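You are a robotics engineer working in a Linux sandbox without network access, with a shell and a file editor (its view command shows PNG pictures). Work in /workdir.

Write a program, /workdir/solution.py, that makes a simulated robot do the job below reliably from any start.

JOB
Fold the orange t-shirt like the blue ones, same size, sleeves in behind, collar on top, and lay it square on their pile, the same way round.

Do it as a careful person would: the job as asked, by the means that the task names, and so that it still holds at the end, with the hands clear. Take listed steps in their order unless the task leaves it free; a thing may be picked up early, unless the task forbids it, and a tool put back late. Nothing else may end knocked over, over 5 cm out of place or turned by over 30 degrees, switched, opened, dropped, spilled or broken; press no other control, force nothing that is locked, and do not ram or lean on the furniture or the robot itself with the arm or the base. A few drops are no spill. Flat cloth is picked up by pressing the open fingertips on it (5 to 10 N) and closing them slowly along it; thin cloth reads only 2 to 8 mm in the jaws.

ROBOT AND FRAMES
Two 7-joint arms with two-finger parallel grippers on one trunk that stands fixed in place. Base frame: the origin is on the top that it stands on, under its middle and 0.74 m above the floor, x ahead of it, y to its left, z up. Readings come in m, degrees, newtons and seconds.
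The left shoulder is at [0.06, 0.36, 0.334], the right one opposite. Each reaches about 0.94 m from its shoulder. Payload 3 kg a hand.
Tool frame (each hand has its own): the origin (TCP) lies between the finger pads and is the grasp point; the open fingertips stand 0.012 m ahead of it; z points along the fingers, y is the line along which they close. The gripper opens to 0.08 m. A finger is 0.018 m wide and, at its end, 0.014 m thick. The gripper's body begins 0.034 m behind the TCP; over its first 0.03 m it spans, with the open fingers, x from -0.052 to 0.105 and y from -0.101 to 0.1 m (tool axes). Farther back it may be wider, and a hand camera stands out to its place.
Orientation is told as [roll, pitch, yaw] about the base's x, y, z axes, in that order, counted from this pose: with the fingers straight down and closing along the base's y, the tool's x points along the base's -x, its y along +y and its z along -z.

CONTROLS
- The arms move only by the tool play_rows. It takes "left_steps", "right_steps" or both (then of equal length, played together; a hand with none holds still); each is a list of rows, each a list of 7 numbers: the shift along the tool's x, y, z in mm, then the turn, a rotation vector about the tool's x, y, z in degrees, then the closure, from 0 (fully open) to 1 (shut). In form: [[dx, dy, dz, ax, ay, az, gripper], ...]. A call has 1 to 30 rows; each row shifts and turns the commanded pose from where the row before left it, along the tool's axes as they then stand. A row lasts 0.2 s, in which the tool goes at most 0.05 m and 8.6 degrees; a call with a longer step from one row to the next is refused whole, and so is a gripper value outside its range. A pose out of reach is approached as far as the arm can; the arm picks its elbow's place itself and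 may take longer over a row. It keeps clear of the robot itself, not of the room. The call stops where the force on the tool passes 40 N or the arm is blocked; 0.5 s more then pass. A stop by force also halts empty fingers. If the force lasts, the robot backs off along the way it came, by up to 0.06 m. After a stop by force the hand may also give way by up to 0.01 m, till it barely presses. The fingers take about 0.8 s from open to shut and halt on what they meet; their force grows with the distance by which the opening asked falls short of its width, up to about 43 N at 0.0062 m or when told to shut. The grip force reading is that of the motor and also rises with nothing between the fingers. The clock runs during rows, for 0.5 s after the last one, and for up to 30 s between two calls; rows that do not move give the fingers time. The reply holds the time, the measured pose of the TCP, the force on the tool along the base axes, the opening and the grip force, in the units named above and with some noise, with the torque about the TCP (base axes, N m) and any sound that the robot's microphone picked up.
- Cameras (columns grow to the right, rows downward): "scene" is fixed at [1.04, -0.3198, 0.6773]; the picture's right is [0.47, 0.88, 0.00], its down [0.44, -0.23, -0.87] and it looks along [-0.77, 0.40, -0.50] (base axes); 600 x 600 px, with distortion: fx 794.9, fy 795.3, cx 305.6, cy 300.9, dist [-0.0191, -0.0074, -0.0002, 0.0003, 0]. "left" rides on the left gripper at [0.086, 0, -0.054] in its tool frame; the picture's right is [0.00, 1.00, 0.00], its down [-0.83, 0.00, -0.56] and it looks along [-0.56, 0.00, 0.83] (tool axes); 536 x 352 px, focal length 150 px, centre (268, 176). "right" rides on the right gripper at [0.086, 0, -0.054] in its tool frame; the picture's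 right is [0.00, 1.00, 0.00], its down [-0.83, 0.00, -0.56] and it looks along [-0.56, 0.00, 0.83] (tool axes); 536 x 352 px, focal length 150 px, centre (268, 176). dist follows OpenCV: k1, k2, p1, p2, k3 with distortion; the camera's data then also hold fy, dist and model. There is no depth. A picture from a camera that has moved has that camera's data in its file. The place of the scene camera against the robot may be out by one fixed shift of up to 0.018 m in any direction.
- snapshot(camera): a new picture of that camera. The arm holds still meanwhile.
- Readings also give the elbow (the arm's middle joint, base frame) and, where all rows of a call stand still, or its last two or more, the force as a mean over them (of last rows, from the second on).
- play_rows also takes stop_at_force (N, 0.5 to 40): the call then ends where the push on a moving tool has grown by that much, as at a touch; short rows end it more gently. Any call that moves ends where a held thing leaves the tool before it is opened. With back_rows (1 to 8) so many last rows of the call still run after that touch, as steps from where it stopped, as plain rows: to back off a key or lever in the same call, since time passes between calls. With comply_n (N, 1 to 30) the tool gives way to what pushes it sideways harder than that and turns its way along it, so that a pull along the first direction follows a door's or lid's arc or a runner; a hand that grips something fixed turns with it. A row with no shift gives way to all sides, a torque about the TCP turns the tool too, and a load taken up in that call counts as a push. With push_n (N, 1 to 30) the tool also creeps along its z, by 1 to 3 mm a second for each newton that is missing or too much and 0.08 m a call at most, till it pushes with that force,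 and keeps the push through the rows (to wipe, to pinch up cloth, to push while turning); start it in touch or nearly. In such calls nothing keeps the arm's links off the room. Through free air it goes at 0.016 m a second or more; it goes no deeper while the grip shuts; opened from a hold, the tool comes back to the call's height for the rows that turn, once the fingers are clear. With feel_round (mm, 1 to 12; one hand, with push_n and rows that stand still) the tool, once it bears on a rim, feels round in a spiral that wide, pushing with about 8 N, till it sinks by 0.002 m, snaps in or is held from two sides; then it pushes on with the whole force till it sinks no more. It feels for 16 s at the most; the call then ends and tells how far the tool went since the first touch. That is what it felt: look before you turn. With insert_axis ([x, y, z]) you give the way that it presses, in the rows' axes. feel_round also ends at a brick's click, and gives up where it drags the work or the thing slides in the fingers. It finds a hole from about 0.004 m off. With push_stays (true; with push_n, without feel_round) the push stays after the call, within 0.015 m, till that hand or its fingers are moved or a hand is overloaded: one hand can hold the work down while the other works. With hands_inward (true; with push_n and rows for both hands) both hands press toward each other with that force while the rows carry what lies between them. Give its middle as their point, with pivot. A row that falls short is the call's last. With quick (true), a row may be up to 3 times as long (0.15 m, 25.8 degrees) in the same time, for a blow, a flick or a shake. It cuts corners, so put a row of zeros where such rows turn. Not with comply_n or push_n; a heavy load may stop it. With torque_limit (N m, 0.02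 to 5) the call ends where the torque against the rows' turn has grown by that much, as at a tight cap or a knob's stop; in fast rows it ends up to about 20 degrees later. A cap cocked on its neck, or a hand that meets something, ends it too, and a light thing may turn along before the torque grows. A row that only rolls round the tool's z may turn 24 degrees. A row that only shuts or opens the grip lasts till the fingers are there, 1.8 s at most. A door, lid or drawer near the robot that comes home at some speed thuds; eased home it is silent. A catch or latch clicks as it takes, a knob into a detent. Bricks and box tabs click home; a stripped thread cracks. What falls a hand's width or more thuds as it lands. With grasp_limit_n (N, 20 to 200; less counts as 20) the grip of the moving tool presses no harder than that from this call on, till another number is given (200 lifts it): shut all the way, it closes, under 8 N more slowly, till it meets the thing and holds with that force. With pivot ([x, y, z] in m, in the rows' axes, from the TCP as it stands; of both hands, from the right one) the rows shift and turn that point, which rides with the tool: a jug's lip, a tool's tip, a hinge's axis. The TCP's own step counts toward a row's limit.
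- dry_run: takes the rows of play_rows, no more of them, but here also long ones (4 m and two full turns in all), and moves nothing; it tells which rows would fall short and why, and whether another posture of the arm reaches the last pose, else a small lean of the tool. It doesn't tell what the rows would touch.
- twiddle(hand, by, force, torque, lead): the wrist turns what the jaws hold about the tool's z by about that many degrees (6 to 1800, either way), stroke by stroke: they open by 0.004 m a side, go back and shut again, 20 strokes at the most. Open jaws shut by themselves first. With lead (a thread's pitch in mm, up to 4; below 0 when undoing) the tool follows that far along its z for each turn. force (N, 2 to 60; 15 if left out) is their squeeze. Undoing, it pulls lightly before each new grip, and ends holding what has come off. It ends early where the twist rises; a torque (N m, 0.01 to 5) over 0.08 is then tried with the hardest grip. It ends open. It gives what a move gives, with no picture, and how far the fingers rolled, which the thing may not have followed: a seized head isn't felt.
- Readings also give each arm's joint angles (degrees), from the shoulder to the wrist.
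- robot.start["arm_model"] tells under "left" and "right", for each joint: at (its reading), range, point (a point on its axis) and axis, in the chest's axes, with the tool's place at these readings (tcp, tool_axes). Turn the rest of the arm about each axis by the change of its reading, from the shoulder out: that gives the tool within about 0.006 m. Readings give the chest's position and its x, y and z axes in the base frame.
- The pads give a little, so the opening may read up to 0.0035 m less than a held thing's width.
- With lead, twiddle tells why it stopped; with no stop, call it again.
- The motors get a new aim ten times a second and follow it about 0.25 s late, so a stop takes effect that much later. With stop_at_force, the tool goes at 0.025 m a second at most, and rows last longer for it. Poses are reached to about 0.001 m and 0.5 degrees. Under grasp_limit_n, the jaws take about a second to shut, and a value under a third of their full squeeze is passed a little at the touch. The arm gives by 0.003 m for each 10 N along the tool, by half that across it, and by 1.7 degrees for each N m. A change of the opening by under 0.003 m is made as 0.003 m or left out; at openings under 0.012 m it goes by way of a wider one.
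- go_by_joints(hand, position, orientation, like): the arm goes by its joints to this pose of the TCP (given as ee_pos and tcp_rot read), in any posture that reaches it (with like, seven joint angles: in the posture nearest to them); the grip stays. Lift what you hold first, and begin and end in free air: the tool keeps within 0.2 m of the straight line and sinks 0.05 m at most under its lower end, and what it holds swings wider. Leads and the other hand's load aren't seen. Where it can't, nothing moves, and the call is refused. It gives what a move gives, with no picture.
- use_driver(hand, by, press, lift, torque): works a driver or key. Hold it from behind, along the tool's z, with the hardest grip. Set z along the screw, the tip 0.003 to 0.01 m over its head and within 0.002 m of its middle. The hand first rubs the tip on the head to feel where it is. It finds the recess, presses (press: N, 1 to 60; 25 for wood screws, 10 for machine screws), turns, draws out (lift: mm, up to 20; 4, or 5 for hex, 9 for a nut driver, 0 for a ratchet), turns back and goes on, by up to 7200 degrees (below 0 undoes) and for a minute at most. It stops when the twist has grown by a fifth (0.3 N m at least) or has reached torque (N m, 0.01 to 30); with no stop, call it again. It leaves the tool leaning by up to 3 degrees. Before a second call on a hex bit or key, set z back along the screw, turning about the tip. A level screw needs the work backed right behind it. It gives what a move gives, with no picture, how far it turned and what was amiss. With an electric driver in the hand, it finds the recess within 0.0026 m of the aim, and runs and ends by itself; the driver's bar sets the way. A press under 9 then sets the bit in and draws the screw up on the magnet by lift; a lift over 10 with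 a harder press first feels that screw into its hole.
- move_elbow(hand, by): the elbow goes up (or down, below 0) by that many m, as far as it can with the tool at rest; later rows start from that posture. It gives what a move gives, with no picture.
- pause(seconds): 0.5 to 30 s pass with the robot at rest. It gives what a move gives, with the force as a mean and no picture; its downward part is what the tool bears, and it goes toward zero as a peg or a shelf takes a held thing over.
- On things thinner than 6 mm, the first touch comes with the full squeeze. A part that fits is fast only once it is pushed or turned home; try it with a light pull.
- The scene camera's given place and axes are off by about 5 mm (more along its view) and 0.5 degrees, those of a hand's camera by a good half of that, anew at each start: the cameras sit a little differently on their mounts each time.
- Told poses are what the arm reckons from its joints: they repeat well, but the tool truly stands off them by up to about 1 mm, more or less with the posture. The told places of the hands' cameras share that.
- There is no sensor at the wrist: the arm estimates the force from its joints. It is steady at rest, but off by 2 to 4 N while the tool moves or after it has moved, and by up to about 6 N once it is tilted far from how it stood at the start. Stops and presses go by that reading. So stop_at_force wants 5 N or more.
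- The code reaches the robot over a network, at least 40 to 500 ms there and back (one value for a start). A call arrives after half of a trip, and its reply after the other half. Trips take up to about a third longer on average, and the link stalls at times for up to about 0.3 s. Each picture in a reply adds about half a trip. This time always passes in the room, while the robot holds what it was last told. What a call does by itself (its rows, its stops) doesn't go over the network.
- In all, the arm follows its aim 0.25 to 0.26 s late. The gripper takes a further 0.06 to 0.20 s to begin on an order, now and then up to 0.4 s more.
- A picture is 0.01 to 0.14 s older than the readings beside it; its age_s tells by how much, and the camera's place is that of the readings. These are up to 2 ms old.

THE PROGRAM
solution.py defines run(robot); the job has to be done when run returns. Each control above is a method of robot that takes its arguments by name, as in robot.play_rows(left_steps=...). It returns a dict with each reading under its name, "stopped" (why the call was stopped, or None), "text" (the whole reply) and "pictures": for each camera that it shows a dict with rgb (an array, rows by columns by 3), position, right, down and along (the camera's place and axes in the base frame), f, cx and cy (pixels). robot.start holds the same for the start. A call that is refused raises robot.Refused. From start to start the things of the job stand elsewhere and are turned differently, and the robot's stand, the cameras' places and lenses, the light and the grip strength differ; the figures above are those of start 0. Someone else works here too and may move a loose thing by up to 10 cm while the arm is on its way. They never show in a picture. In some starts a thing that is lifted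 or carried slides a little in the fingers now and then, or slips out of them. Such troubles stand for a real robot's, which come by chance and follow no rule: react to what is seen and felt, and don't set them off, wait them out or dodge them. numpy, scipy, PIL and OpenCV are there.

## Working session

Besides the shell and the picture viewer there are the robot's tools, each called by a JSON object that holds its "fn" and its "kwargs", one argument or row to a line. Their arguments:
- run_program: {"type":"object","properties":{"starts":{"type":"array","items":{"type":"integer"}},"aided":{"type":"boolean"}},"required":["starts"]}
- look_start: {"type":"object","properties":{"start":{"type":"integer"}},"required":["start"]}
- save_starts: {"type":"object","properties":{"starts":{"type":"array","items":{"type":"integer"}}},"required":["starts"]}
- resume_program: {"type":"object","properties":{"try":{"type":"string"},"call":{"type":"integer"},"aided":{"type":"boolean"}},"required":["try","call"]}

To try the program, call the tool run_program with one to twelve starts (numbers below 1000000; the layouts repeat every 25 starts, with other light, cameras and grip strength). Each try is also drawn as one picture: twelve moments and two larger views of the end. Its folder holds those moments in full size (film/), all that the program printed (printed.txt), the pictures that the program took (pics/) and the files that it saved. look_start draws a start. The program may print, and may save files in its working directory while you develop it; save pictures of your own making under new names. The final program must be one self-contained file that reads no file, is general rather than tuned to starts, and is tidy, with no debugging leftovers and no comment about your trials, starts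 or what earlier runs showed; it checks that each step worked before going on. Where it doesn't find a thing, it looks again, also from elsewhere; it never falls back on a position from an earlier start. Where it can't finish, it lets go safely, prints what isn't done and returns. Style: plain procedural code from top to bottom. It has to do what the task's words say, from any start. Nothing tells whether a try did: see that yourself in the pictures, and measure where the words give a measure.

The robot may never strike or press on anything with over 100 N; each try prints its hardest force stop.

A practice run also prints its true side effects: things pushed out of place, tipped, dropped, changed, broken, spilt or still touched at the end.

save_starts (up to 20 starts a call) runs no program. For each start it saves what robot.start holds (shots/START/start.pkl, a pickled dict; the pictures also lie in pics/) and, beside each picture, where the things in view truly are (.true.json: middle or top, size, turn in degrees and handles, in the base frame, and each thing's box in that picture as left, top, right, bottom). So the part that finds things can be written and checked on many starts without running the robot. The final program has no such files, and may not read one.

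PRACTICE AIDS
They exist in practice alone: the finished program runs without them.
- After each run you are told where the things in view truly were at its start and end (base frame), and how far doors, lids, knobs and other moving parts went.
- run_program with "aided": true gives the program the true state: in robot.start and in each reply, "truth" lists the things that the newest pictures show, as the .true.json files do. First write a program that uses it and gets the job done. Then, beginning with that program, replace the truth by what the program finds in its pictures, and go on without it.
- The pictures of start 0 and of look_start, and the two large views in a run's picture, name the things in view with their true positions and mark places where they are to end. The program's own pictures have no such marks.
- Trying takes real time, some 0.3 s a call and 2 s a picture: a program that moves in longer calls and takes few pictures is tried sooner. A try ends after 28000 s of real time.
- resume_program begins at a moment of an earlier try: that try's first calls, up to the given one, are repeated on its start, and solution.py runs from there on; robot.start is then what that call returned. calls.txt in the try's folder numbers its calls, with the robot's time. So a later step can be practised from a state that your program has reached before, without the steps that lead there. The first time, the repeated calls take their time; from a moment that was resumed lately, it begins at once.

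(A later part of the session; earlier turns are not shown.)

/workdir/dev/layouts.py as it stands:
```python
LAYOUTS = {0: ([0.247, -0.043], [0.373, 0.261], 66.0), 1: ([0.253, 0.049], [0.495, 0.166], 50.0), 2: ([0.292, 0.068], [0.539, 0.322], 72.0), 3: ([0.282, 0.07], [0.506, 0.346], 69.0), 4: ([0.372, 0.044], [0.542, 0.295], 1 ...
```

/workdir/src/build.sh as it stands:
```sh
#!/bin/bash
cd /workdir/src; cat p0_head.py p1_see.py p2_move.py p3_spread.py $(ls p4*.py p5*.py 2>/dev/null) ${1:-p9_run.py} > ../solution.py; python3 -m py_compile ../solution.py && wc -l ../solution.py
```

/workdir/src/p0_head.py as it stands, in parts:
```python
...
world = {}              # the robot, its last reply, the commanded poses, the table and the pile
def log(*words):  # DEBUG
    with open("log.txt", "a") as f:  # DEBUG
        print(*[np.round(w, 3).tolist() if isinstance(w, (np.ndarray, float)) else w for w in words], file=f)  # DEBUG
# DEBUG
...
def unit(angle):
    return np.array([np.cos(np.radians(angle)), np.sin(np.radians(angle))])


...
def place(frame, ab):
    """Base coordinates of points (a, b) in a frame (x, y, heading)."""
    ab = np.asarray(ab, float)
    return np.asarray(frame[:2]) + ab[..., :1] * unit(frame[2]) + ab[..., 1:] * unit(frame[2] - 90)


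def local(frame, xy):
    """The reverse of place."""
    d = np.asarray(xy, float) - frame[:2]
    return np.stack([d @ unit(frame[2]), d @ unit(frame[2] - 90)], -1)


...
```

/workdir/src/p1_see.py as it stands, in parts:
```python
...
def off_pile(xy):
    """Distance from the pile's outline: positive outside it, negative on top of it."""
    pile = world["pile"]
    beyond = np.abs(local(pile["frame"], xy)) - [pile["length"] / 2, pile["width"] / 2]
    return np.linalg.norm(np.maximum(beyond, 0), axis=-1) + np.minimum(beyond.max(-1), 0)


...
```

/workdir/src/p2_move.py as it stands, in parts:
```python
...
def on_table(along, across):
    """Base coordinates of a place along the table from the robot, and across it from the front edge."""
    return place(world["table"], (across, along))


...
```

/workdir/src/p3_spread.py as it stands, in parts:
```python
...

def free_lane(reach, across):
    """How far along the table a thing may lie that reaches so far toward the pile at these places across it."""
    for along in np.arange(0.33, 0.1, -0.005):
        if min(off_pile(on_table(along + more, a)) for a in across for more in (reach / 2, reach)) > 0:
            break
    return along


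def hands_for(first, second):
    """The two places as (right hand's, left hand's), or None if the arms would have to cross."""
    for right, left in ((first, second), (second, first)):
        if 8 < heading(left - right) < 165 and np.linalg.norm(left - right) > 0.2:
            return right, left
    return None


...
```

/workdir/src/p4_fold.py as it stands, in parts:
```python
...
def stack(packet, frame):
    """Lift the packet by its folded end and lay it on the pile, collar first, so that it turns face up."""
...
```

View /workdir/start0/pics/000_scene.png

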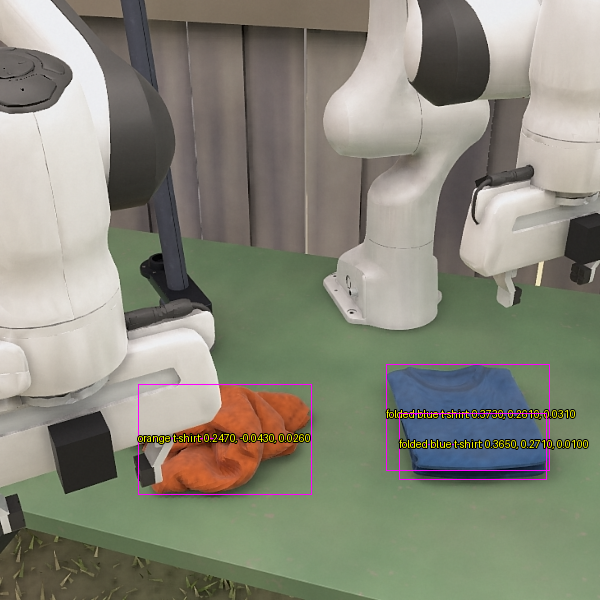

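```bash
cd /workdir && python3 - <<'E'
import re
p='src/p3_spread.py'
s=open(p).read()
old=s[s.index("def free_lane"):s.index("def hands_for")]
new='''def free_lane(reach, across):
    """How far along the table a thing may lie that reaches so far toward the pile at these places across it."""
    along = np.arange(0.1, 0.33 + reach, 0.005)
    blocked = off_pile(on_table(*np.meshgrid(along, across))).min(0) <= 0
    return along[np.argmax(blocked)] - reach if blocked.any() else 0.33


'''
s=s.replace(old,new)
open(p,'w').write(s)
p='src/p2_move.py'
s=open(p).read()
s=s.replace('''    return place(world["table"], (across, along))''','''    return place(world["table"], np.stack([across, along], -1))''')
open(p,'w').write(s)
E
src/build.sh; cat > /tmp/t.py <<'E'
import sys; sys.path.insert(0,'/workdir'); sys.path.insert(0,'/workdir/dev')
import numpy as np, solution as S
from layouts import LAYOUTS
S.world['table']=np.r_[0.388*S.unit(-45),135]
for k,(h,p,t) in LAYOUTS.items():
    S.world['pile']={'frame':np.r_[p,t+90],'length':0.229,'width':0.189}
    print(k, np.round(S.local(S.world['table'],p),3), t+90, 'tips %.3f hem %.3f far %.3f open %.3f'%(S.free_lane(0.21,(0.1,0.15,0.2,0.25)),S.free_lane(0.26,(0.3,0.35,0.4)),min(S.free_lane(0.2,(0.02,0.06)),S.free_lane(0.15,(0.1,0.2,0.3,0.4))),S.free_lane(0.18,(0.05,0.15,0.25))))
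E
python3 /tmp/t.py
```

```text
932 ../solution.py
0 [0.309 0.448] 156.0 tips 0.160 hem 0.075 far 0.205 open 0.190
1 [0.155 0.467] 140.0 tips 0.155 hem 0.330 far 0.185 open 0.185
2 [0.235 0.609] 162.0 tips 0.285 hem 0.230 far 0.330 open 0.315
3 [0.275 0.602] 159.0 tips 0.305 hem 0.230 far 0.330 open 0.330
4 [0.213 0.592] 107.0 tips 0.260 hem 0.275 far 0.330 open 0.290
5 [0.213 0.624] 107.0 tips 0.290 hem 0.305 far 0.330 open 0.320
6 [0.242 0.559] 129.0 tips 0.245 hem 0.210 far 0.310 open 0.275
7 [0.197 0.75 ] 128.0 tips 0.330 hem 0.330 far 0.330 open 0.330
8 [0.316 0.431] 125.0 tips 0.115 hem 0.075 far 0.185 open 0.145
9 [0.237 0.605] 161.0 tips 0.285 hem 0.215 far 0.325 open 0.315
10 [0.287 0.65 ] 146.0 tips 0.330 hem 0.285 far 0.330 open 0.330
11 [0.194 0.486] 136.0 tips 0.185 hem 0.135 far 0.245 open 0.215
12 [0.305 0.573] 110.0 tips 0.235 hem 0.210 far 0.320 open 0.265
13 [0.201 0.688] 130.0 tips 0.330 hem 0.330 far 0.330 open 0.330
14 [0.181 0.627] 135.0 tips 0.325 hem 0.330 far 0.330 open 0.330
15 [0.305 0.665] 162.0 tips 0.330 hem 0.280 far 0.330 open 0.330
16 [0.182 0.611] 171.0 tips 0.275 hem 0.320 far 0.330 open 0.330
17 [0.297 0.668] 106.0 tips 0.325 hem 0.305 far 0.330 open 0.330
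18 [0.184 0.463] 132.0 tips 0.155 hem 0.115 far 0.215 open 0.190
19 [0.206 0.585] 139.0 tips 0.280 hem 0.225 far 0.330 open 0.310
20 [0.251 0.591] 142.0 tips 0.290 hem 0.225 far 0.330 open 0.320
21 [0.218 0.467] 151.0 tips 0.150 hem 0.085 far 0.195 open 0.180
22 [0.201 0.448] 155.0 tips 0.120 hem 0.130 far 0.200 open 0.150
23 [0.276 0.63 ] 139.0 tips 0.330 hem 0.275 far 0.330 open 0.330
24 [0.185 0.592] 147.0 tips 0.275 hem 0.325 far 0.325 open 0.305
```

{"fn": "run_program", "kwargs": {
  "starts": [4,0,6,7,12,1]
}}

```text
start 4: the program ran to its end; ended at 161 s after 86 calls; force stops 0; side effects: none; picture: runs/031_start4/film.png
truly, at the start (base frame, m): orange t-shirt middle [0.372, 0.044, 0.026], its own corners (two of the hem, then the upper outer ends) [[0.368, 0.062, 0.001], [0.339, 0.002, 0.001], [0.322, -0.036, 0.005], [0.396, 0.14, 0.001]], the middle of its top edge [0.277, -0.021, 0.001], 24% lying open; folded blue t-shirt middle [0.542, 0.295, 0.031], turned 17.0 degrees; folded blue t-shirt middle [0.544, 0.303, 0.01], turned 14.0 degrees
truly, at the end (base frame, m): orange t-shirt middle [0.357, 0.103, 0.01], its own corners (two of the hem, then the upper outer ends) [[0.484, 0.004, 0.01], [0.464, -0.04, 0.021], [0.28, 0.169, 0.018], [0.392, 0.206, 0.012]], the middle of its top edge [0.225, 0.262, 0.002], 49% lying open; folded blue t-shirt middle [0.542, 0.295, 0.031], turned 17.0 degrees; folded blue t-shirt middle [0.544, 0.303, 0.01], turned 14.0 degrees

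start 0: the program ran to its end; ended at 287 s after 174 calls; force stops 0; side effects: none; picture: runs/031_start0/film.png
truly, at the start (base frame, m): orange t-shirt middle [0.247, -0.043, 0.026], its own corners (two of the hem, then the upper outer ends) [[0.24, -0.026, 0.001], [0.221, -0.09, 0.001], [0.211, -0.131, 0.005], [0.254, 0.055, 0.001]], the middle of its top edge [0.164, -0.123, 0.001], 24% lying open; folded blue t-shirt middle [0.373, 0.261, 0.031], turned 66.0 degrees; folded blue t-shirt middle [0.365, 0.271, 0.01], turned 63.0 degrees
truly, at the end (base frame, m): orange t-shirt middle [0.402, 0.224, 0.054], its own corners (two of the hem, then the upper outer ends) [[0.292, 0.179, 0.026], [0.443, 0.335, 0.006], [0.462, 0.356, 0.032], [0.364, 0.229, 0.058]], the middle of its top edge [0.3, 0.242, 0.043], 29% lying open; folded blue t-shirt middle [0.373, 0.261, 0.031], turned 66.0 degrees; folded blue t-shirt middle [0.365, 0.271, 0.01], turned 63.0 degrees

start 6: the program ran to its end; ended at 205 s after 124 calls; force stops 0; side effects: none; picture: runs/031_start6/film.png
truly, at the start (base frame, m): orange t-shirt middle [0.302, 0.087, 0.026], its own corners (two of the hem, then the upper outer ends) [[0.291, 0.103, 0.001], [0.284, 0.037, 0.001], [0.28, -0.005, 0.005], [0.293, 0.186, 0.001]], the middle of its top edge [0.233, -0.005, 0.001], 24% lying open; folded blue t-shirt middle [0.498, 0.292, 0.031], turned 39.0 degrees; folded blue t-shirt middle [0.501, 0.309, 0.01], turned 36.0 degrees
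truly, at the end (base frame, m): orange t-shirt middle [0.357, 0.042, 0.015], its own corners (two of the hem, then the upper outer ends) [[0.414, -0.004, 0.007], [0.444, 0.047, 0.019], [0.39, 0.046, 0.016], [0.305, -0.015, 0.006]], the middle of its top edge [0.464, -0.003, 0.003], 26% lying open; folded blue t-shirt middle [0.498, 0.292, 0.031], turned 39.0 degrees; folded blue t-shirt middle [0.501, 0.309, 0.01], turned 36.0 degrees

start 7: the program ran to its end; ended at 150 s after 93 calls; force stops 0; side effects: none; picture: runs/031_start7/film.png
truly, at the start (base frame, m): orange t-shirt middle [0.428, 0.144, 0.026], its own corners (two of the hem, then the upper outer ends) [[0.416, 0.159, 0.001], [0.417, 0.092, 0.001], [0.417, 0.05, 0.005], [0.408, 0.241, 0.001]], the middle of its top edge [0.371, 0.045, 0.001], 24% lying open; folded blue t-shirt middle [0.665, 0.395, 0.031], turned 38.0 degrees; folded blue t-shirt middle [0.669, 0.412, 0.01], turned 35.0 degrees
truly, at the end (base frame, m): orange t-shirt middle [0.36, 0.117, 0.009], its own corners (two of the hem, then the upper outer ends) [[0.551, 0.011, 0.023], [0.493, -0.052, 0.014], [0.258, 0.14, 0.014], [0.338, 0.167, 0.018]], the middle of its top edge [0.219, 0.263, 0.002], 52% lying open; folded blue t-shirt middle [0.665, 0.395, 0.031], turned 38.0 degrees; folded blue t-shirt middle [0.669, 0.412, 0.01], turned 35.0 degrees

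start 12: the program ran to its end; ended at 139 s after 97 calls; force stops 0; side effects: kids tee is still touched; picture: runs/031_start12/film.png
truly, at the start (base frame, m): orange t-shirt middle [0.221, 0.063, 0.026], its own corners (two of the hem, then the upper outer ends) [[0.211, 0.078, 0.001], [0.205, 0.012, 0.001], [0.202, -0.03, 0.005], [0.21, 0.161, 0.001]], the middle of its top edge [0.155, -0.031, 0.001], 24% lying open; folded blue t-shirt middle [0.464, 0.347, 0.031], turned 20.0 degrees; folded blue t-shirt middle [0.465, 0.355, 0.01], turned 17.0 degrees
truly, at the end (base frame, m): orange t-shirt middle [0.297, 0.048, 0.005], its own corners (two of the hem, then the upper outer ends) [[0.518, -0.023, 0.017], [0.401, -0.142, 0.007], [0.237, 0.132, 0.018], [0.361, 0.266, 0.013]], the middle of its top edge [0.132, 0.165, 0.003], 73% lying open; folded blue t-shirt middle [0.464, 0.347, 0.031], turned 20.0 degrees; folded blue t-shirt middle [0.465, 0.355, 0.01], turned 17.0 degrees

start 1: the program ran to its end; ended at 307 s after 153 calls; force stops 0; side effects: kids tee is still touched; picture: runs/031_start1/film.png
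truly, at the start (base frame, m): orange t-shirt middle [0.253, 0.049, 0.026], its own corners (two of the hem, then the upper outer ends) [[0.247, 0.068, 0.001], [0.223, 0.006, 0.001], [0.207, -0.034, 0.005], [0.271, 0.147, 0.001]], the middle of its top edge [0.162, -0.021, 0.001], 24% lying open; folded blue t-shirt middle [0.495, 0.166, 0.031], turned 50.0 degrees; folded blue t-shirt middle [0.489, 0.179, 0.01], turned 47.0 degrees
truly, at the end (base frame, m): orange t-shirt middle [0.24, 0.002, 0.006], its own corners (two of the hem, then the upper outer ends) [[0.478, -0.07, 0.011], [0.289, -0.177, 0.011], [0.185, 0.0, 0.01], [0.318, 0.221, 0.013]], the middle of its top edge [0.076, 0.118, 0.002], 75% lying open; folded blue t-shirt middle [0.495, 0.166, 0.031], turned 50.0 degrees; folded blue t-shirt middle [0.489, 0.179, 0.01], turned 47.0 degrees
```

```bash
cd /workdir && for s in 4 0; do echo == $s; grep -v -E "^(move|dry|photo|pull|pile end)" runs/031_start$s/log.txt | cut -c1-260; done; WIN=-0.05,0.65,-0.43,0.15 python3 dev/sheet.py 031 "spread|near|strip|packet|turned|end" 0.0025 6 4 0 6 7
```

```text
== 4
table [0.274, -0.274, 135.0]
pile [0.542, 0.294, 108.435] 0.226 0.181
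flat fit [0.5, 0.161, 223.651, 0.91, 0.919] 0.0 75.593
shirt 0.035 None [0.5, 0.161, 223.651] 0.0
choices [0.266, 0.284, -0.062, 0.406, 0.174] [0.261, 0.284, -0.062, 0.39, 0.176] [0.246, 0.284, -0.062, 0.456, 0.114]
spots [0.284, -0.062] [0.406, 0.174] tips {'left': array([ 3.99465552e-01,  1.53737942e-01,  1.35000000e-02, -1.17336665e+02,
       -0.00000000e+00, -0.00000000e+00,  3.12500000e-01]), 'right': array([ 2.96752713e-01, -4.49524688e-02,  1.35000000e-02,  6.26633351e+01,
        0.00000000e+00,  0.00000000e+00,  3.12500000e-01])}
still there left 0.884
still there right 0.902
lane 0.255 tips
flat fit [0.283, 0.151, 287.91, 0.9, 0.9] 0.376 19.816
shirt 0.084 None [0.283, 0.151, 287.91] 0.376
choices [1.885, 0.156, 0.068, 0.286, -0.21] [1.845, 0.156, 0.068, 0.412, 0.158] [1.803, 0.156, 0.068, 0.442, 0.136]
spots [0.286, -0.21] [0.156, 0.068] hem None
flat fit [0.318, 0.201, 279.835, 0.9, 0.9] 0.446 19.134
shirt 0.085 None [0.318, 0.201, 279.835] 0.446
choices [1.869, 0.176, 0.114, 0.274, -0.168] [1.832, 0.176, 0.114, 0.432, 0.204] [1.813, 0.176, 0.114, 0.456, 0.19]
spots [0.274, -0.168] [0.176, 0.114] hem None
spots [0.176, 0.114] [0.432, 0.204] hem {'left': array([ 4.10928325e-01,  2.00619982e-01,  1.35000000e-02, -1.60630238e+02,
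       -0.00000000e+00, -0.00000000e+00,  3.12500000e-01]), 'right': array([1.94219371e-01, 1.25493239e-01, 1.35000000e-02, 1.93697620e+01,
       0.00000000e+00, 0.00000000e+00, 3.12500000e-01])}
still there left 0.903
still there right 0.914
lane 0.295 hem
flat fit [0.48, -0.035, 134.842, 0.93, 0.925] 0.955 1.832
shirt 0.113 None [0.48, -0.035, 134.842] 0.955
side -1 0.091 {'left': array([ 1.55318178e-01,  4.49376502e-02,  1.48805266e-02, -4.51575806e+01,
        7.05159354e+00, -7.09048860e+00,  5.00000000e-01]), 'right': array([ 3.61352294e-01, -1.14026171e-01,  1.35000000e-02,  1.34842419e+02,
       -0.00000000e+00,  0.00000000e+00,  5.00000000e-01])}
flat fit [0.48, -0.053, 136.236, 0.957, 0.953] 0.96 0.883
near edge [0.09, 0.089, 0.084, 0.079, 0.07] [0.48, -0.053, 136.236] 0.96 lane 0.297 0.33
side 1 0.095 {'left': array([ 3.77964331e-01,  2.35806055e-01,  1.35000000e-02, -4.37637659e+01,
        0.00000000e+00, -0.00000000e+00,  5.00000000e-01]), 'right': array([ 5.58506917e-01,  6.64915937e-02,  1.35000000e-02,  1.36236234e+02,
       -0.00000000e+00,  0.00000000e+00,  5.00000000e-01])}
strip [0.354, 0.11, 134.626] 0.427 0.205 0.815 [[0.097, 0.1, 0.1, 0.102, 0.096], [0.086, 0.081, 0.085, 0.065, 0.058]]
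half None
== 0
table [0.279, -0.279, 135.0]
pile [0.376, 0.261, 155.898] 0.222 0.184
flat fit [0.162, -0.196, 57.832, 0.914, 0.925] 0.0 77.244
shirt 0.034 None [0.162, -0.196, 57.832] 0.0
choices [0.263, 0.184, -0.16, 0.258, 0.092] [0.241, 0.184, -0.16, 0.322, 0.038] [0.241, 0.314, -0.142, 0.258, 0.092]
spots [0.184, -0.16] [0.258, 0.092] tips {'left': array([ 2.61198289e-01,  6.91741167e-02,  1.48805266e-02, -1.06364918e+02,
        2.81754022e+00,  9.59486671e+00,  3.12500000e-01]), 'right': array([ 1.94173605e-01, -1.30678544e-01,  1.58544927e-02,  5.36350818e+01,
        1.18585189e+01,  1.61051399e+01,  3.12500000e-01])}
still there left 0.863
still there right 0.9
lane 0.17 tips
flat fit [0.18, -0.225, 41.017, 0.9, 0.9] 0.025 39.124
shirt 0.055 None [0.18, -0.225, 41.017] 0.025
choices [1.821, 0.162, -0.102, 0.356, 0.052] [1.732, 0.308, -0.28, 0.172, -0.058] [0.335, 0.308, -0.28, 0.356, 0.052]
spots [0.162, -0.102] [0.356, 0.052] hem {'left': array([ 3.40920064e-01,  3.72204354e-02,  1.48805266e-02, -1.41556946e+02,
        7.83226490e+00,  6.21736492e+00,  3.12500000e-01]), 'right': array([ 1.66137374e-01, -7.34356492e-02,  1.48805266e-02,  3.84430535e+01,
        7.83226490e+00,  6.21736492e+00,  3.12500000e-01])}
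still there left 0.918
still there right 0.849
lane 0.295 hem
flat fit [0.479, -0.063, 131.049, 0.92, 0.9] 0.718 8.237
shirt 0.098 None [0.479, -0.063, 131.049] 0.718
choices [1.87, 0.412, -0.136, 0.57, 0.018] [1.864, 0.376, -0.146, 0.57, 0.018] [1.779, 0.57, 0.018, 0.408, 0.304]
spots [0.412, -0.136] [0.57, 0.018] hem {'left': array([ 5.52030086e-01,  6.35001335e-03,  1.35000000e-02, -1.35734521e+02,
       -0.00000000e+00, -0.00000000e+00,  3.12500000e-01]), 'right': array([ 4.15731041e-01, -1.09741300e-01,  1.35000000e-02,  4.42654790e+01,
        0.00000000e+00,  0.00000000e+00,  3.12500000e-01])}
still there left 0.834
still there right 0.938
lane 0.295 hem
flat fit [0.466, -0.066, 134.483, 0.954, 0.9] 0.733 5.884
shirt 0.098 None [0.466, -0.066, 134.483] 0.733
choices [1.926, 0.374, -0.164, 0.558, 0.026] [1.825, 0.118, 0.168, 0.332, 0.276] [1.817, 0.558, 0.026, 0.332, 0.276]
spots [0.374, -0.164] [0.558, 0.026] hem {'left': array([ 5.40373756e-01,  1.38363035e-02,  1.35000000e-02, -1.34080895e+02,
       -0.00000000e+00, -0.00000000e+00,  3.12500000e-01]), 'right': array([ 3.91338901e-01, -1.51558034e-01,  1.35000000e-02,  4.59191048e+01,
        0.00000000e+00,  0.00000000e+00,  3.12500000e-01])}
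still there left 0.909
still there right 0.836
lane 0.295 hem
flat fit [0.475, -0.057, 135.272, 0.988, 0.9] 0.955 2.237
shirt 0.115 None [0.475, -0.057, 135.272] 0.955
side -1 0.092 {'left': array([ 1.59419305e-01,  4.50287764e-02,  1.48805266e-02, -4.47276219e+01,
        7.10460289e+00, -7.03737293e+00,  5.00000000e-01]), 'right': array([ 3.66426427e-01, -1.23968463e-01,  1.35000000e-02,  1.35272378e+02,
       -0.00000000e+00,  0.00000000e+00,  5.00000000e-01])}
flat fit [0.458, -0.081, 133.011, 0.999, 0.989] 0.952 0.839
near edge [0.068, 0.061, 0.065, 0.069, 0.075] [0.458, -0.081, 133.011] 0.952 lane 0.274 0.21
flat fit [0.431, -0.098, 136.385, 0.981, 0.973] 1.0 0.436
near edge [0.095, 0.086, 0.081, 0.085, 0.082] [0.431, -0.098, 136.385] 1.0 lane 0.231 0.21
flat fit [0.418, -0.116, 133.574, 0.992, 0.99] 1.0 0.277
near edge [0.109, 0.095, 0.081, 0.093, 0.086] [0.418, -0.116, 133.574] 1.0 lane 0.218 0.21
side 1 0.091 {'left': array([  0.35811406,   0.25537534,   0.05688053, -46.42613202,
         6.89289185,  -7.24486315,   0.5       ]), 'right': array([ 5.05788797e-01,  1.80340094e-03,  1.35000000e-02,  1.33573868e+02,
       -0.00000000e+00,  0.00000000e+00,  5.00000000e-01])}
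strip [0.27, 0.029, 134.421] 0.435 0.22 0.82 [[0.104, 0.079, 0.062, 0.092, 0.086], [0.105, 0.107, 0.108, 0.109, 0.104]]
half {'left': array([ 4.77029929e-01, -5.63601081e-02,  1.39545780e-02, -1.35578724e+02,
        2.14263846e+00,  2.09978581e+00,  3.75000000e-01]), 'right': array([ 3.44018615e-01, -1.72709774e-01,  1.35000000e-02,  4.44212761e+01,
        0.00000000e+00,  0.00000000e+00,  3.75000000e-01])}
top 0.303 0.263
packet [0.269, 0.026, 134.012] (np.float64(0.22507122802734375), np.float64(0.23336019897460938)) goal [0.328, -0.003, -30.0] -164.012
packet [0.337, 0.002, -25.378] (np.float64(0.22905699157714843), np.float64(0.23141998291015625)) goal [0.328, -0.003, -30.0] -4.622
stack {'left': array([ 3.32579683e-01,  1.07687246e-01,  1.35000000e-02, -1.15377739e+02,
       -0.00000000e+00, -0.00000000e+00,  2.50000000e-01]), 'right': array([ 2.04368853e-01, -3.89321019e-02,  1.35000000e-02,  6.46222610e+01,
        0.00000000e+00,  0.00000000e+00,  2.50000000e-01])}
END [-0.028, -0.003] -0.126 0.233 0.272
```

View /workdir/my/a.png

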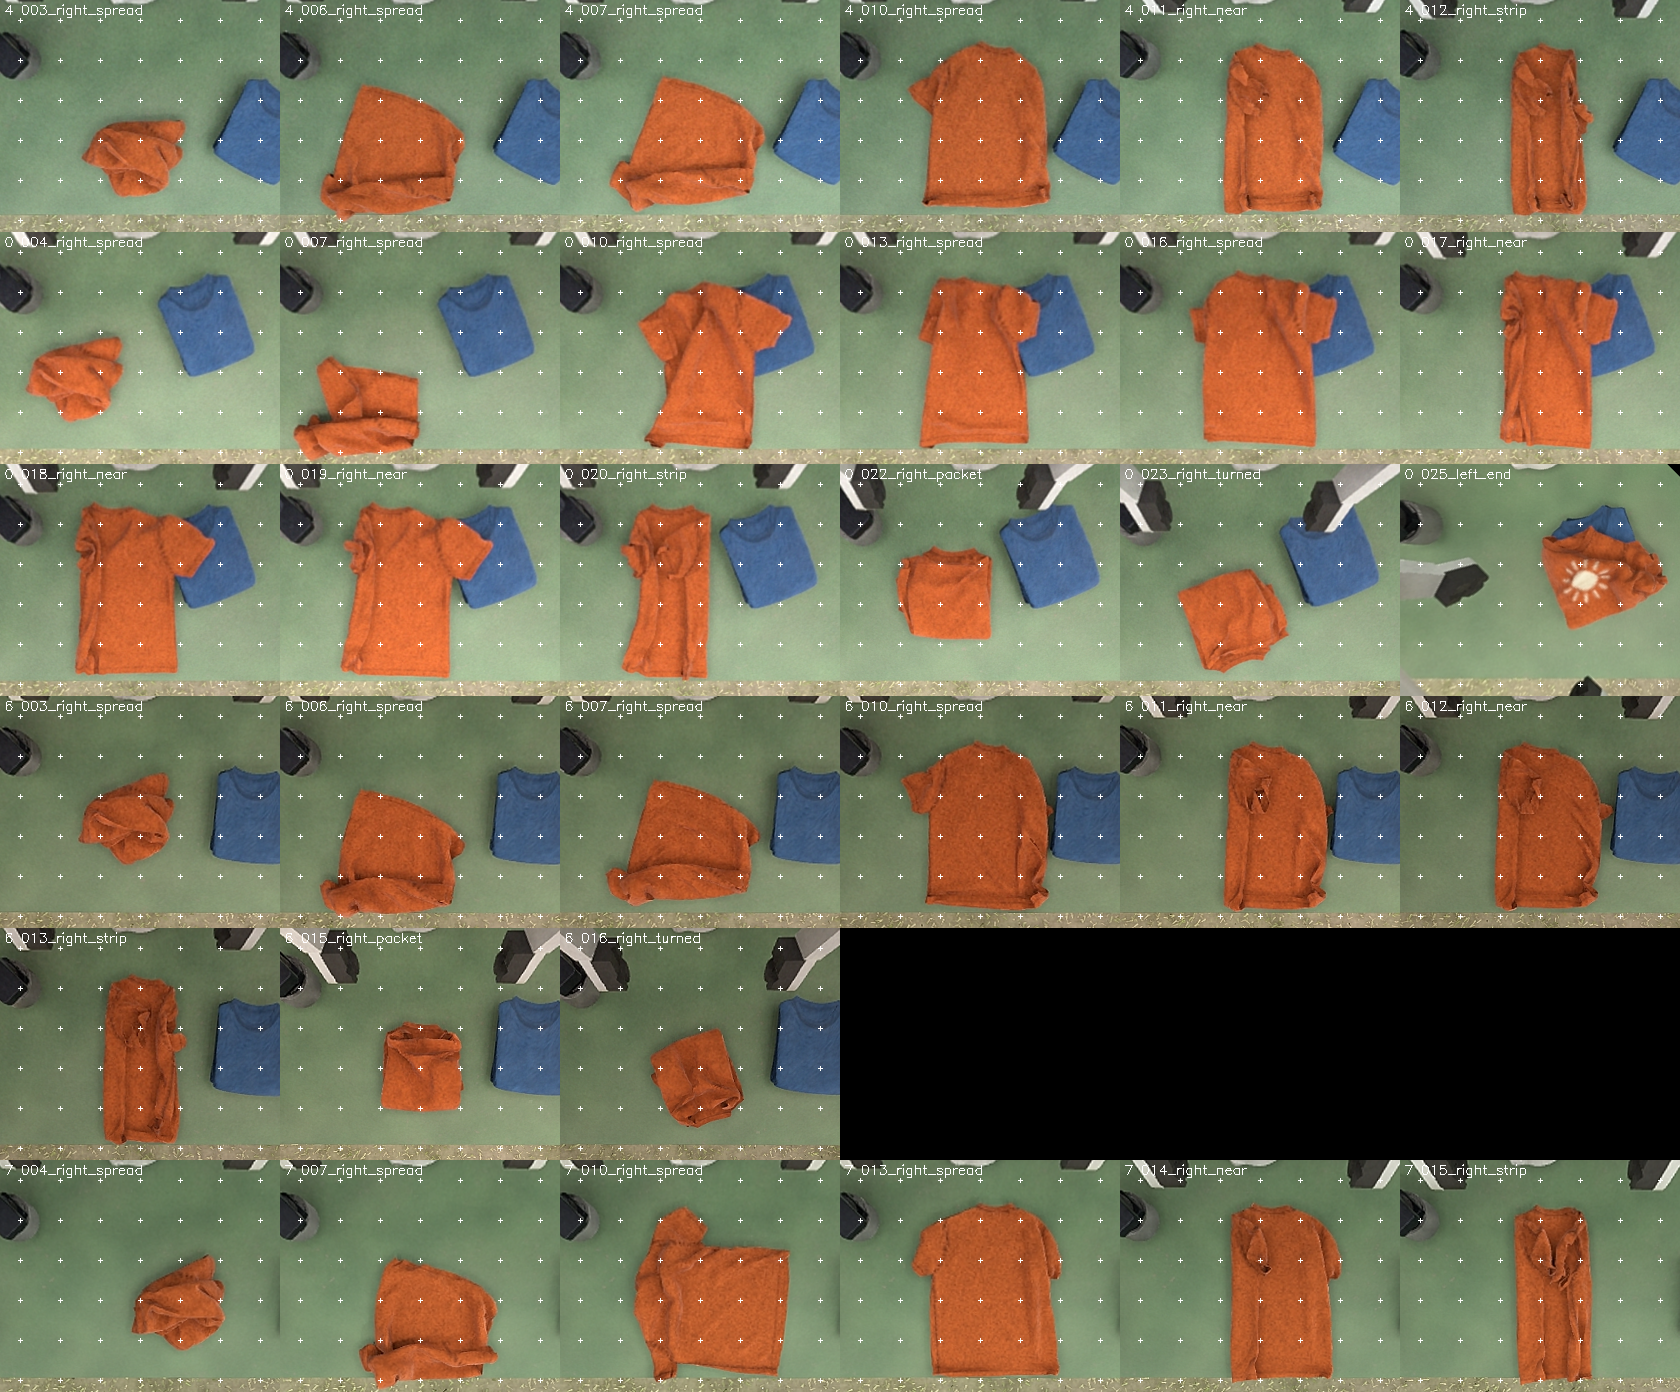

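```bash
cd /workdir && sed -i 's|print(\*\[np.round(w, 3).tolist() if isinstance(w, (np.ndarray, float)) else w for w in words\], file=f)|print(*[np.round(w, 3).tolist() if isinstance(w, (np.ndarray, float)) else {k[0]: np.round(v, 3).tolist() for k, v in w.items()} if isinstance(w, dict) else w for w in words], file=f)|' src/p0_head.py; for s in 6 12 1; do echo == $s; grep -v -E "^(move|dry|photo|pull|pile end|flat fit|still|   )" runs/031_start$s/log.txt | cut -c1-150 | tail -12; tail -7 runs/031_start$s/log.txt | cut -c1-330; done; WIN=-0.05,0.65,-0.43,0.15 python3 dev/sheet.py 031 "spread|near|strip|packet|turned|end" 0.0025 6 12 1
```

```text
== 6
lane 0.295 hem
shirt 0.117 None [0.486, -0.048, 133.766] 0.985
side -1 0.09 {'left': array([ 1.39130934e-01,  3.46761693e-02,  1.35000000e-02, -4.62340999e+01,
near edge [0.091, 0.086, 0.081, 0.076, 0.071] [0.482, -0.057, 135.99] 0.937 lane 0.297 0.31
near edge [0.095, 0.091, 0.088, 0.082, 0.076] [0.466, -0.069, 135.678] 0.929 lane 0.278 0.31
side 1 0.092 {'left': array([ 3.67044276e-01,  2.19734593e-01,  1.35000000e-02, -4.43215924e+01,
strip [0.346, 0.092, 132.979] 0.422 0.205 0.842 [[0.093, 0.099, 0.101, 0.101, 0.096], [0.087, 0.088, 0.076, 0.072, 0.072]]
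half {'left': array([ 5.38871284e-01,  3.43151445e-03,  1.35000000e-02, -1.37021366e+02,
top 0.275 0.234
packet [0.358, 0.078, 131.785] (np.float64(0.21732009887695314), np.float64(0.20005897521972657)) goal [0.365, 0.038, -30.0] -161.785
packet [0.368, 0.04, -24.624] (np.float64(0.21934225463867188), np.float64(0.19873677062988282)) goal [0.365, 0.038, -30.0] -5.376
stack None
move t 194.7 ('r', [0.357, 0.0778, 0.0192], [222.0, 0.0, 0.0], [0.2, -0.1, 2.5], 0.0801) elb 0.23/0.24 []
move t 195.7 ('r', [0.357, 0.078, 0.0185], [222.0, 0.0, 0.0], [-0.1, -1.1, 6.0], 0.0801) elb 0.23/0.24 []
move t 201.1 ('r', [0.3651, 0.0378, 0.0183], [60.0, 0.0, 0.0], [-0.3, 0.4, 3.3], 0.0801) elb 0.23/0.24 []
move t 204.8 ('l', [0.5957, 0.4528, 0.3297], [-90.0, 0.0, 0.0], [-0.4, 0.2, 1.3], 0.0775) ('r', [0.3198, 0.0817, 0.2989], [135.0, -14.0, 14.0], [0.7, -1.1, -2.2], 0.0801) elb 0.23/0.24 []
photo 16 right turned
packet [0.368, 0.04, -24.624] (np.float64(0.21934225463867188), np.float64(0.19873677062988282)) goal [0.365, 0.038, -30.0] -5.376
stack None
== 12
spots [0.292, -0.102] [0.324, 0.168] tips {'left': array([ 3.20038835e-01,  1.47322496e-01,  1.35000000e-02, -9.67590811e+01,
lane 0.235 tips
shirt 0.078 None [0.219, -0.143, 39.001] 0.332
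choices [1.83, 0.19, 0.028, 0.436, 0.132] [1.827, 0.19, 0.028, 0.474, 0.114] [1.825, 0.19, 0.028, 0.274, -0.21]
spots [0.19, 0.028] [0.436, 0.132] hem {'left': array([ 4.16346001e-01,  1.24559547e-01,  1.35000000e-02, -1.57083097e+02,
lane 0.295 hem
shirt 0.136 None [0.499, -0.072, 137.273] 0.96
side -1 0.092 {'left': array([ 1.09750063e-01,  8.83115708e-03,  1.35000000e-02, -4.27266385e+01,
near edge [0.088, 0.087, 0.086, 0.087, 0.087] [0.488, -0.085, 135.286] 0.968 lane 0.284 0.315
near edge [0.092, 0.093, 0.095, 0.099, 0.102] [0.471, -0.099, 133.208] 0.937 lane 0.269 0.315
near edge [0.094, 0.096, 0.099, 0.104, 0.107] [0.453, -0.115, 132.373] 0.929 lane 0.248 0.315
side 1 0.088 None
move t 133.7 ('l', [0.2256, 0.0581, 0.1055], [-48.0, 0.0, 0.0], [1.5, -2.1, 0.2], 0.0396) ('r', [0.3565, -0.088, 0.1034], [132.0, 0.0, 0.0], [-0.5, 0.1, -0.1], 0.04) elb 0.27/0.21 []
move t 135.1 ('l', [0.2256, 0.058, 0.0302], [-48.0, 0.0, 0.0], [-0.3, -0.9, 0.1], 0.0396) ('r', [0.3565, -0.088, 0.0287], [132.0, 0.0, 0.0], [0.5, 0.7, 1.0], 0.04) elb 0.17/0.08 []
move t 136.2 ('l', [0.2251, 0.0582, 0.0186], [-48.0, 0.0, 0.0], [-1.1, -1.8, 1.7], 0.0396) ('r', [0.3563, -0.0884, 0.0186], [132.0, 0.0, 0.0], [1.0, 0.8, 1.9], 0.04) elb 0.17/0.06 []
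move t 137.0 ('l', [0.2249, 0.0582, 0.0171], [-48.0, 0.0, 0.0], [-1.6, -1.1, 3.5], 0.0396) ('r', [0.3562, -0.0884, 0.0174], [132.0, 0.0, 0.0], [1.2, 0.9, 3.8], 0.04) elb 0.16/0.06 []
move t 137.7 ('r', [0.3566, -0.0881, 0.0165], [132.0, 0.0, 0.0], [1.0, 0.2, 8.1], 0.04) elb 0.16/0.06 []
move t 138.7 ('l', [0.2081, 0.0408, 0.0169], [-48.0, 0.0, 0.0], [1.1, -0.8, 4.6], 0.0396) ('r', [0.3398, -0.105, 0.0164], [132.0, 0.0, 0.0], [2.6, 2.7, 8.3], 0.0398) elb 0.18/0.06 []
side 1 0.088 None
== 1
spots [0.394, -0.146] [0.132, 0.006] hem {'left': array([ 1.41232110e-01, -1.99346898e-02,  1.35000000e-02, -3.01202782e+01,
lane 0.33 hem
shirt 0.119 [0.466, 0.118] [0.28, -0.068, 46.449] 0.99
choices [2.0, 0.388, -0.166, 0.18, 0.03] [1.946, 0.18, 0.03, 0.388, -0.166] [1.721, 0.18, 0.03, 0.33, 0.286]
spots [0.388, -0.166] [0.18, 0.03] hem {'left': array([ 1.97478132e-01,  1.79271006e-02,  1.35000000e-02, -4.32986454e+01,
lane 0.33 hem
shirt 0.124 None [0.496, -0.034, 134.558] 0.936
side -1 0.093 {'left': array([ 1.72886292e-01,  1.92939930e-02,  1.35000000e-02, -4.54418734e+01,
near edge [0.098, 0.099, 0.084, 0.078, 0.074] [0.502, -0.044, 135.502] 0.976 lane 0.323 0.18
near edge [0.098, 0.104, 0.092, 0.087, 0.082] [0.408, -0.142, 134.83] 1.0 lane 0.189 0.18
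near edge [0.1, 0.104, 0.091, 0.089, 0.083] [0.392, -0.158, 134.787] 1.0 lane 0.166 0.18
side 1 0.093 None
move t 299.4 ('l', [0.1576, 0.0035, 0.1029], [-45.0, 0.0, 0.0], [0.7, 0.5, 0.7], 0.0399) ('r', [0.2951, -0.1341, 0.1045], [155.0, 9.0, -4.0], [0.9, -0.1, -0.1], 0.0399) elb 0.19/0.20 []
move t 301.4 ('l', [0.1578, 0.0029, 0.0284], [-45.0, 0.0, 0.0], [1.0, 1.4, 1.4], 0.0399) ('r', [0.2953, -0.1344, 0.03], [155.0, 9.0, -4.0], [0.2, -0.6, 1.0], 0.0399) elb 0.03/0.09 []
move t 303.0 ('l', [0.1572, 0.0031, 0.0191], [-45.0, 0.0, 0.0], [1.2, -0.9, 4.8], 0.0399) ('r', [0.2952, -0.1343, 0.0203], [155.0, 9.0, -4.0], [1.2, -0.3, 1.4], 0.0399) elb 0.02/0.08 []
move t 304.3 ('r', [0.2953, -0.1342, 0.0192], [155.0, 9.0, -4.0], [1.1, 0.6, 3.9], 0.0399) elb 0.02/0.08 []
move t 305.6 ('r', [0.2953, -0.1345, 0.0183], [155.0, 9.0, -4.0], [1.0, 1.1, 9.1], 0.0399) elb 0.02/0.08 []
move t 307.0 ('l', [0.1402, -0.0147, 0.0185], [-45.0, 0.0, 0.0], [1.1, 0.4, 6.3], 0.0399) ('r', [0.2779, -0.1513, 0.0183], [155.0, 9.0, -4.0], [3.2, 1.1, 7.3], 0.0396) elb 0.01/0.08 []
side 1 0.093 None
```

View /workdir/my/a.png

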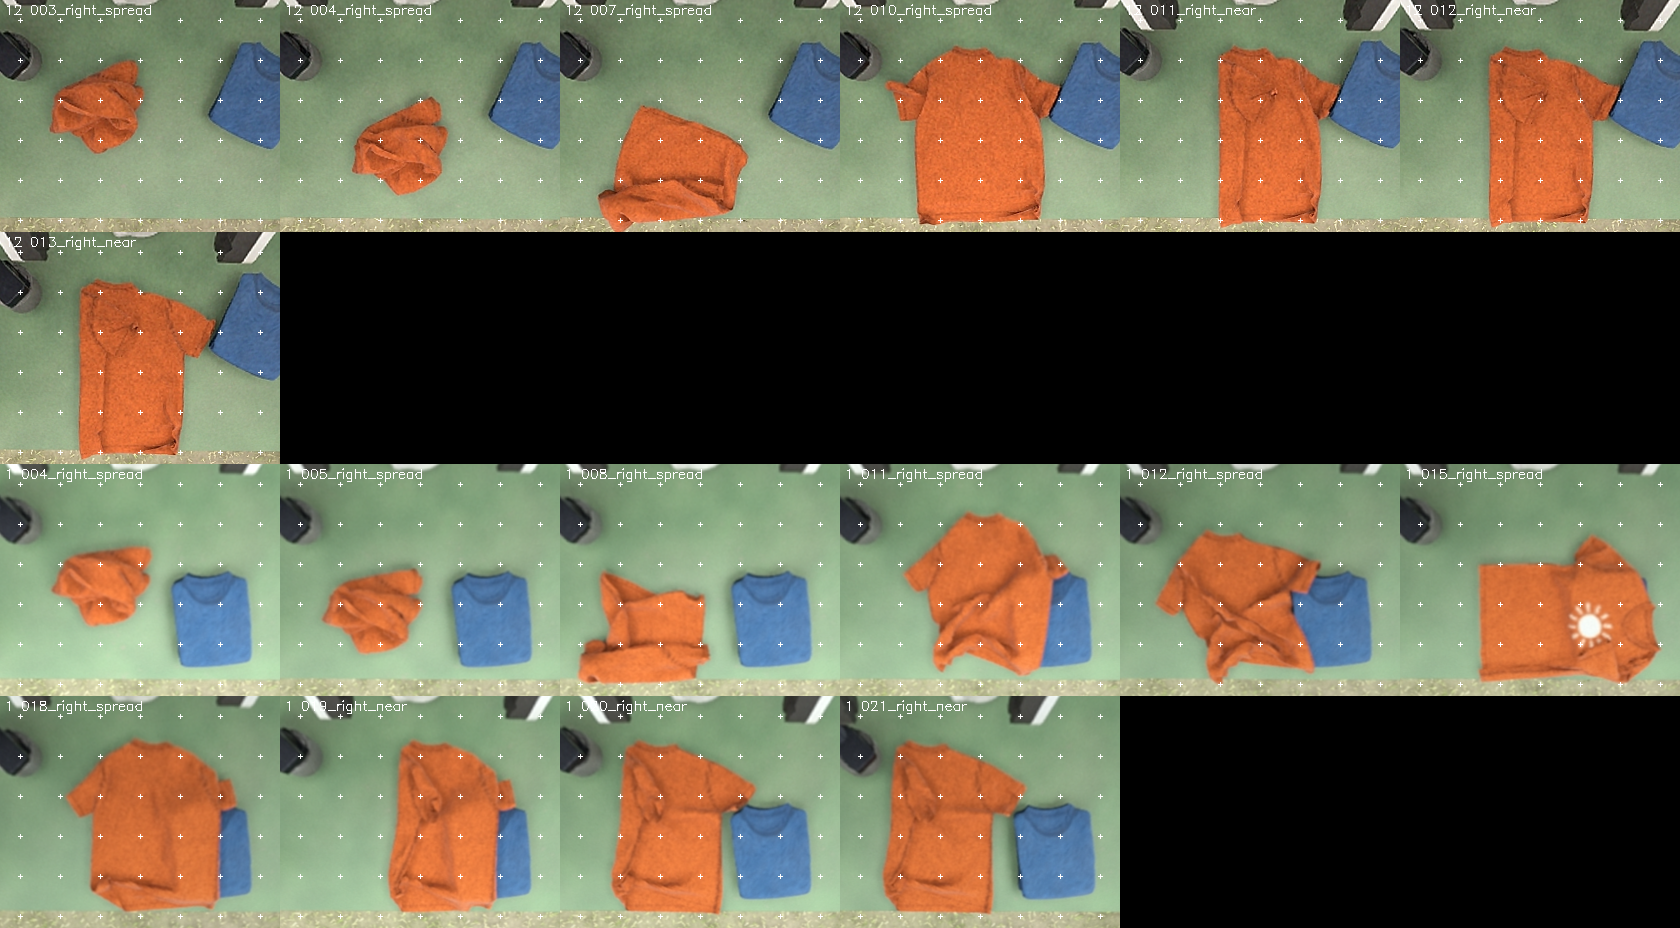

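```bash
cd /workdir && tail -22 runs/031_start0/log.txt | cut -c1-300; ls runs/031_start0 runs/031_start0/film | head -60
```

```text
packet [0.337, 0.002, -25.378] (np.float64(0.22905699157714843), np.float64(0.23141998291015625)) goal [0.328, -0.003, -30.0] -4.622
move t 263.1 ('l', [0.3323, 0.1081, 0.1693], [-115.0, 0.0, 0.0], [-2.9, -1.0, -0.7], 0.0618) ('r', [0.2046, -0.0395, 0.1708], [65.0, 0.0, 0.0], [-1.1, 0.9, -1.3], 0.0588) elb 0.28/0.28 []
dry every row is in reach
move t 264.3 ('l', [0.3326, 0.1074, 0.1036], [-115.0, 0.0, 0.0], [-0.7, -1.3, 0.3], 0.0618) ('r', [0.2043, -0.0399, 0.1051], [65.0, 0.0, 0.0], [-1.0, 1.7, -0.5], 0.0588) elb 0.18/0.18 []
stack {'left': array([ 3.32579683e-01,  1.07687246e-01,  1.35000000e-02, -1.15377739e+02,
       -0.00000000e+00, -0.00000000e+00,  2.50000000e-01]), 'right': array([ 2.04368853e-01, -3.89321019e-02,  1.35000000e-02,  6.46222610e+01,
        0.00000000e+00,  0.00000000e+00,  2.50000000e-01])}
move t 265.8 ('l', [0.3323, 0.1083, 0.032], [-115.0, 0.0, 0.0], [-2.3, -1.3, -0.3], 0.0618) ('r', [0.2041, -0.039, 0.0334], [65.0, 0.0, 0.0], [-1.8, 1.3, 0.1], 0.0588) elb 0.07/0.06 []
move t 267.0 ('l', [0.3325, 0.108, 0.0221], [-115.0, 0.0, 0.0], [-2.1, -0.8, 0.2], 0.0618) ('r', [0.204, -0.0392, 0.0229], [65.0, 0.0, 0.0], [-2.0, 1.3, 2.1], 0.0588) elb 0.05/0.05 []
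move t 267.9 ('l', [0.3325, 0.1081, 0.0205], [-115.0, 0.0, 0.0], [-1.7, 0.1, 0.6], 0.0618) ('r', [0.2041, -0.0392, 0.0218], [65.0, 0.0, 0.0], [-0.9, 0.9, 2.4], 0.0588) elb 0.05/0.05 []
move t 268.7 ('l', [0.3325, 0.1083, 0.0185], [-115.0, 0.0, 0.0], [-1.3, 0.1, 0.9], 0.0618) ('r', [0.2045, -0.0391, 0.0205], [65.0, 0.0, 0.0], [-1.5, 0.9, 5.8], 0.0588) elb 0.05/0.04 []
move t 269.5 ('l', [0.3322, 0.1077, 0.0172], [-115.0, 0.0, 0.0], [-1.3, 0.1, 1.1], 0.0618) elb 0.05/0.04 []
move t 270.3 ('l', [0.3323, 0.1076, 0.0162], [-115.0, 0.0, 0.0], [-2.9, 1.1, 4.2], 0.0615) elb 0.04/0.04 []
move t 272.7 ('l', [0.3325, 0.1074, 0.0162], [-115.0, 0.0, 0.0], [-2.1, -0.6, 5.9], 0.0045) ('r', [0.2048, -0.039, 0.0209], [65.0, 0.0, 0.0], [-0.2, 2.6, 6.4], 0.0063) elb 0.04/0.04 []
move t 275.7 ('l', [0.3723, 0.0766, 0.3096], [-131.0, 0.0, 0.0], [-1.0, -1.1, -0.3], 0.0045) ('r', [0.2412, -0.0739, 0.3105], [49.0, 0.0, 0.0], [-0.7, 1.2, -2.9], 0.006) elb 0.33/0.35 []
move t 279.2 ('l', [0.3032, 0.4038, 0.3105], [-114.0, 20.0, 3.0], [-0.3, 0.3, -1.2], 0.0045) ('r', [0.2224, 0.2195, 0.3141], [66.0, 0.0, 0.0], [-1.3, 1.1, -3.0], 0.006) elb 0.44/0.42 []
photo 24 left raw_hang
move t 282.0 ('l', [0.5014, 0.3147, 0.0706], [-114.0, 0.0, 0.0], [-1.6, -0.5, 0.7], 0.0045) ('r', [0.4193, 0.1316, 0.073], [66.0, 0.0, 0.0], [-2.3, 2.4, 0.8], 0.006) elb 0.13/0.13 []
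move t 283.6 ('l', [0.5012, 0.3149, 0.0706], [-114.0, 0.0, 0.0], [-0.9, -0.7, 0.6], 0.0396) ('r', [0.4195, 0.1314, 0.0732], [66.0, 0.0, 0.0], [-1.7, 1.6, 0.4], 0.0399) elb 0.13/0.13 []
move t 286.3 ('l', [0.3774, 0.1992, 0.3194], [-90.0, 0.0, -20.0], [-1.2, -1.3, -0.6], 0.0795) ('r', [0.3501, -0.1385, 0.2511], [90.0, 0.0, 0.0], [-1.3, 2.7, -2.2], 0.0801) elb 0.38/0.39 []
photo 25 left end
END [-0.028, -0.003] -0.126 0.233 0.272
runs/031_start0:
calls.txt
film
film.png
log.txt
pics
printed.txt
solution.py
v001_right_.pkl
v002_left_.pkl
v003_left_.pkl
v004_right_spread.pkl
v005_left_raw_hover.pkl
v006_right_raw_hover.pkl
v007_right_spread.pkl
v008_left_raw_hover.pkl
v009_right_raw_hover.pkl
v010_right_spread.pkl
v011_left_raw_hover.pkl
v012_right_raw_hover.pkl
v013_right_spread.pkl
v014_left_raw_hover.pkl
v015_right_raw_hover.pkl
v016_right_spread.pkl
v017_right_near.pkl
v018_right_near.pkl
v019_right_near.pkl
v020_right_strip.pkl
v021_left_raw_up.pkl
v022_right_packet.pkl
v023_right_turned.pkl
v024_left_raw_hang.pkl
v025_left_end.pkl

runs/031_start0/film:
00_0s.png
01_20s.png
02_38s.png
03_55s.png
04_76s.png
05_92s.png
06_118s.png
07_142s.png
08_174s.png
09_204s.png
10_246s.png
11_287s.png
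```

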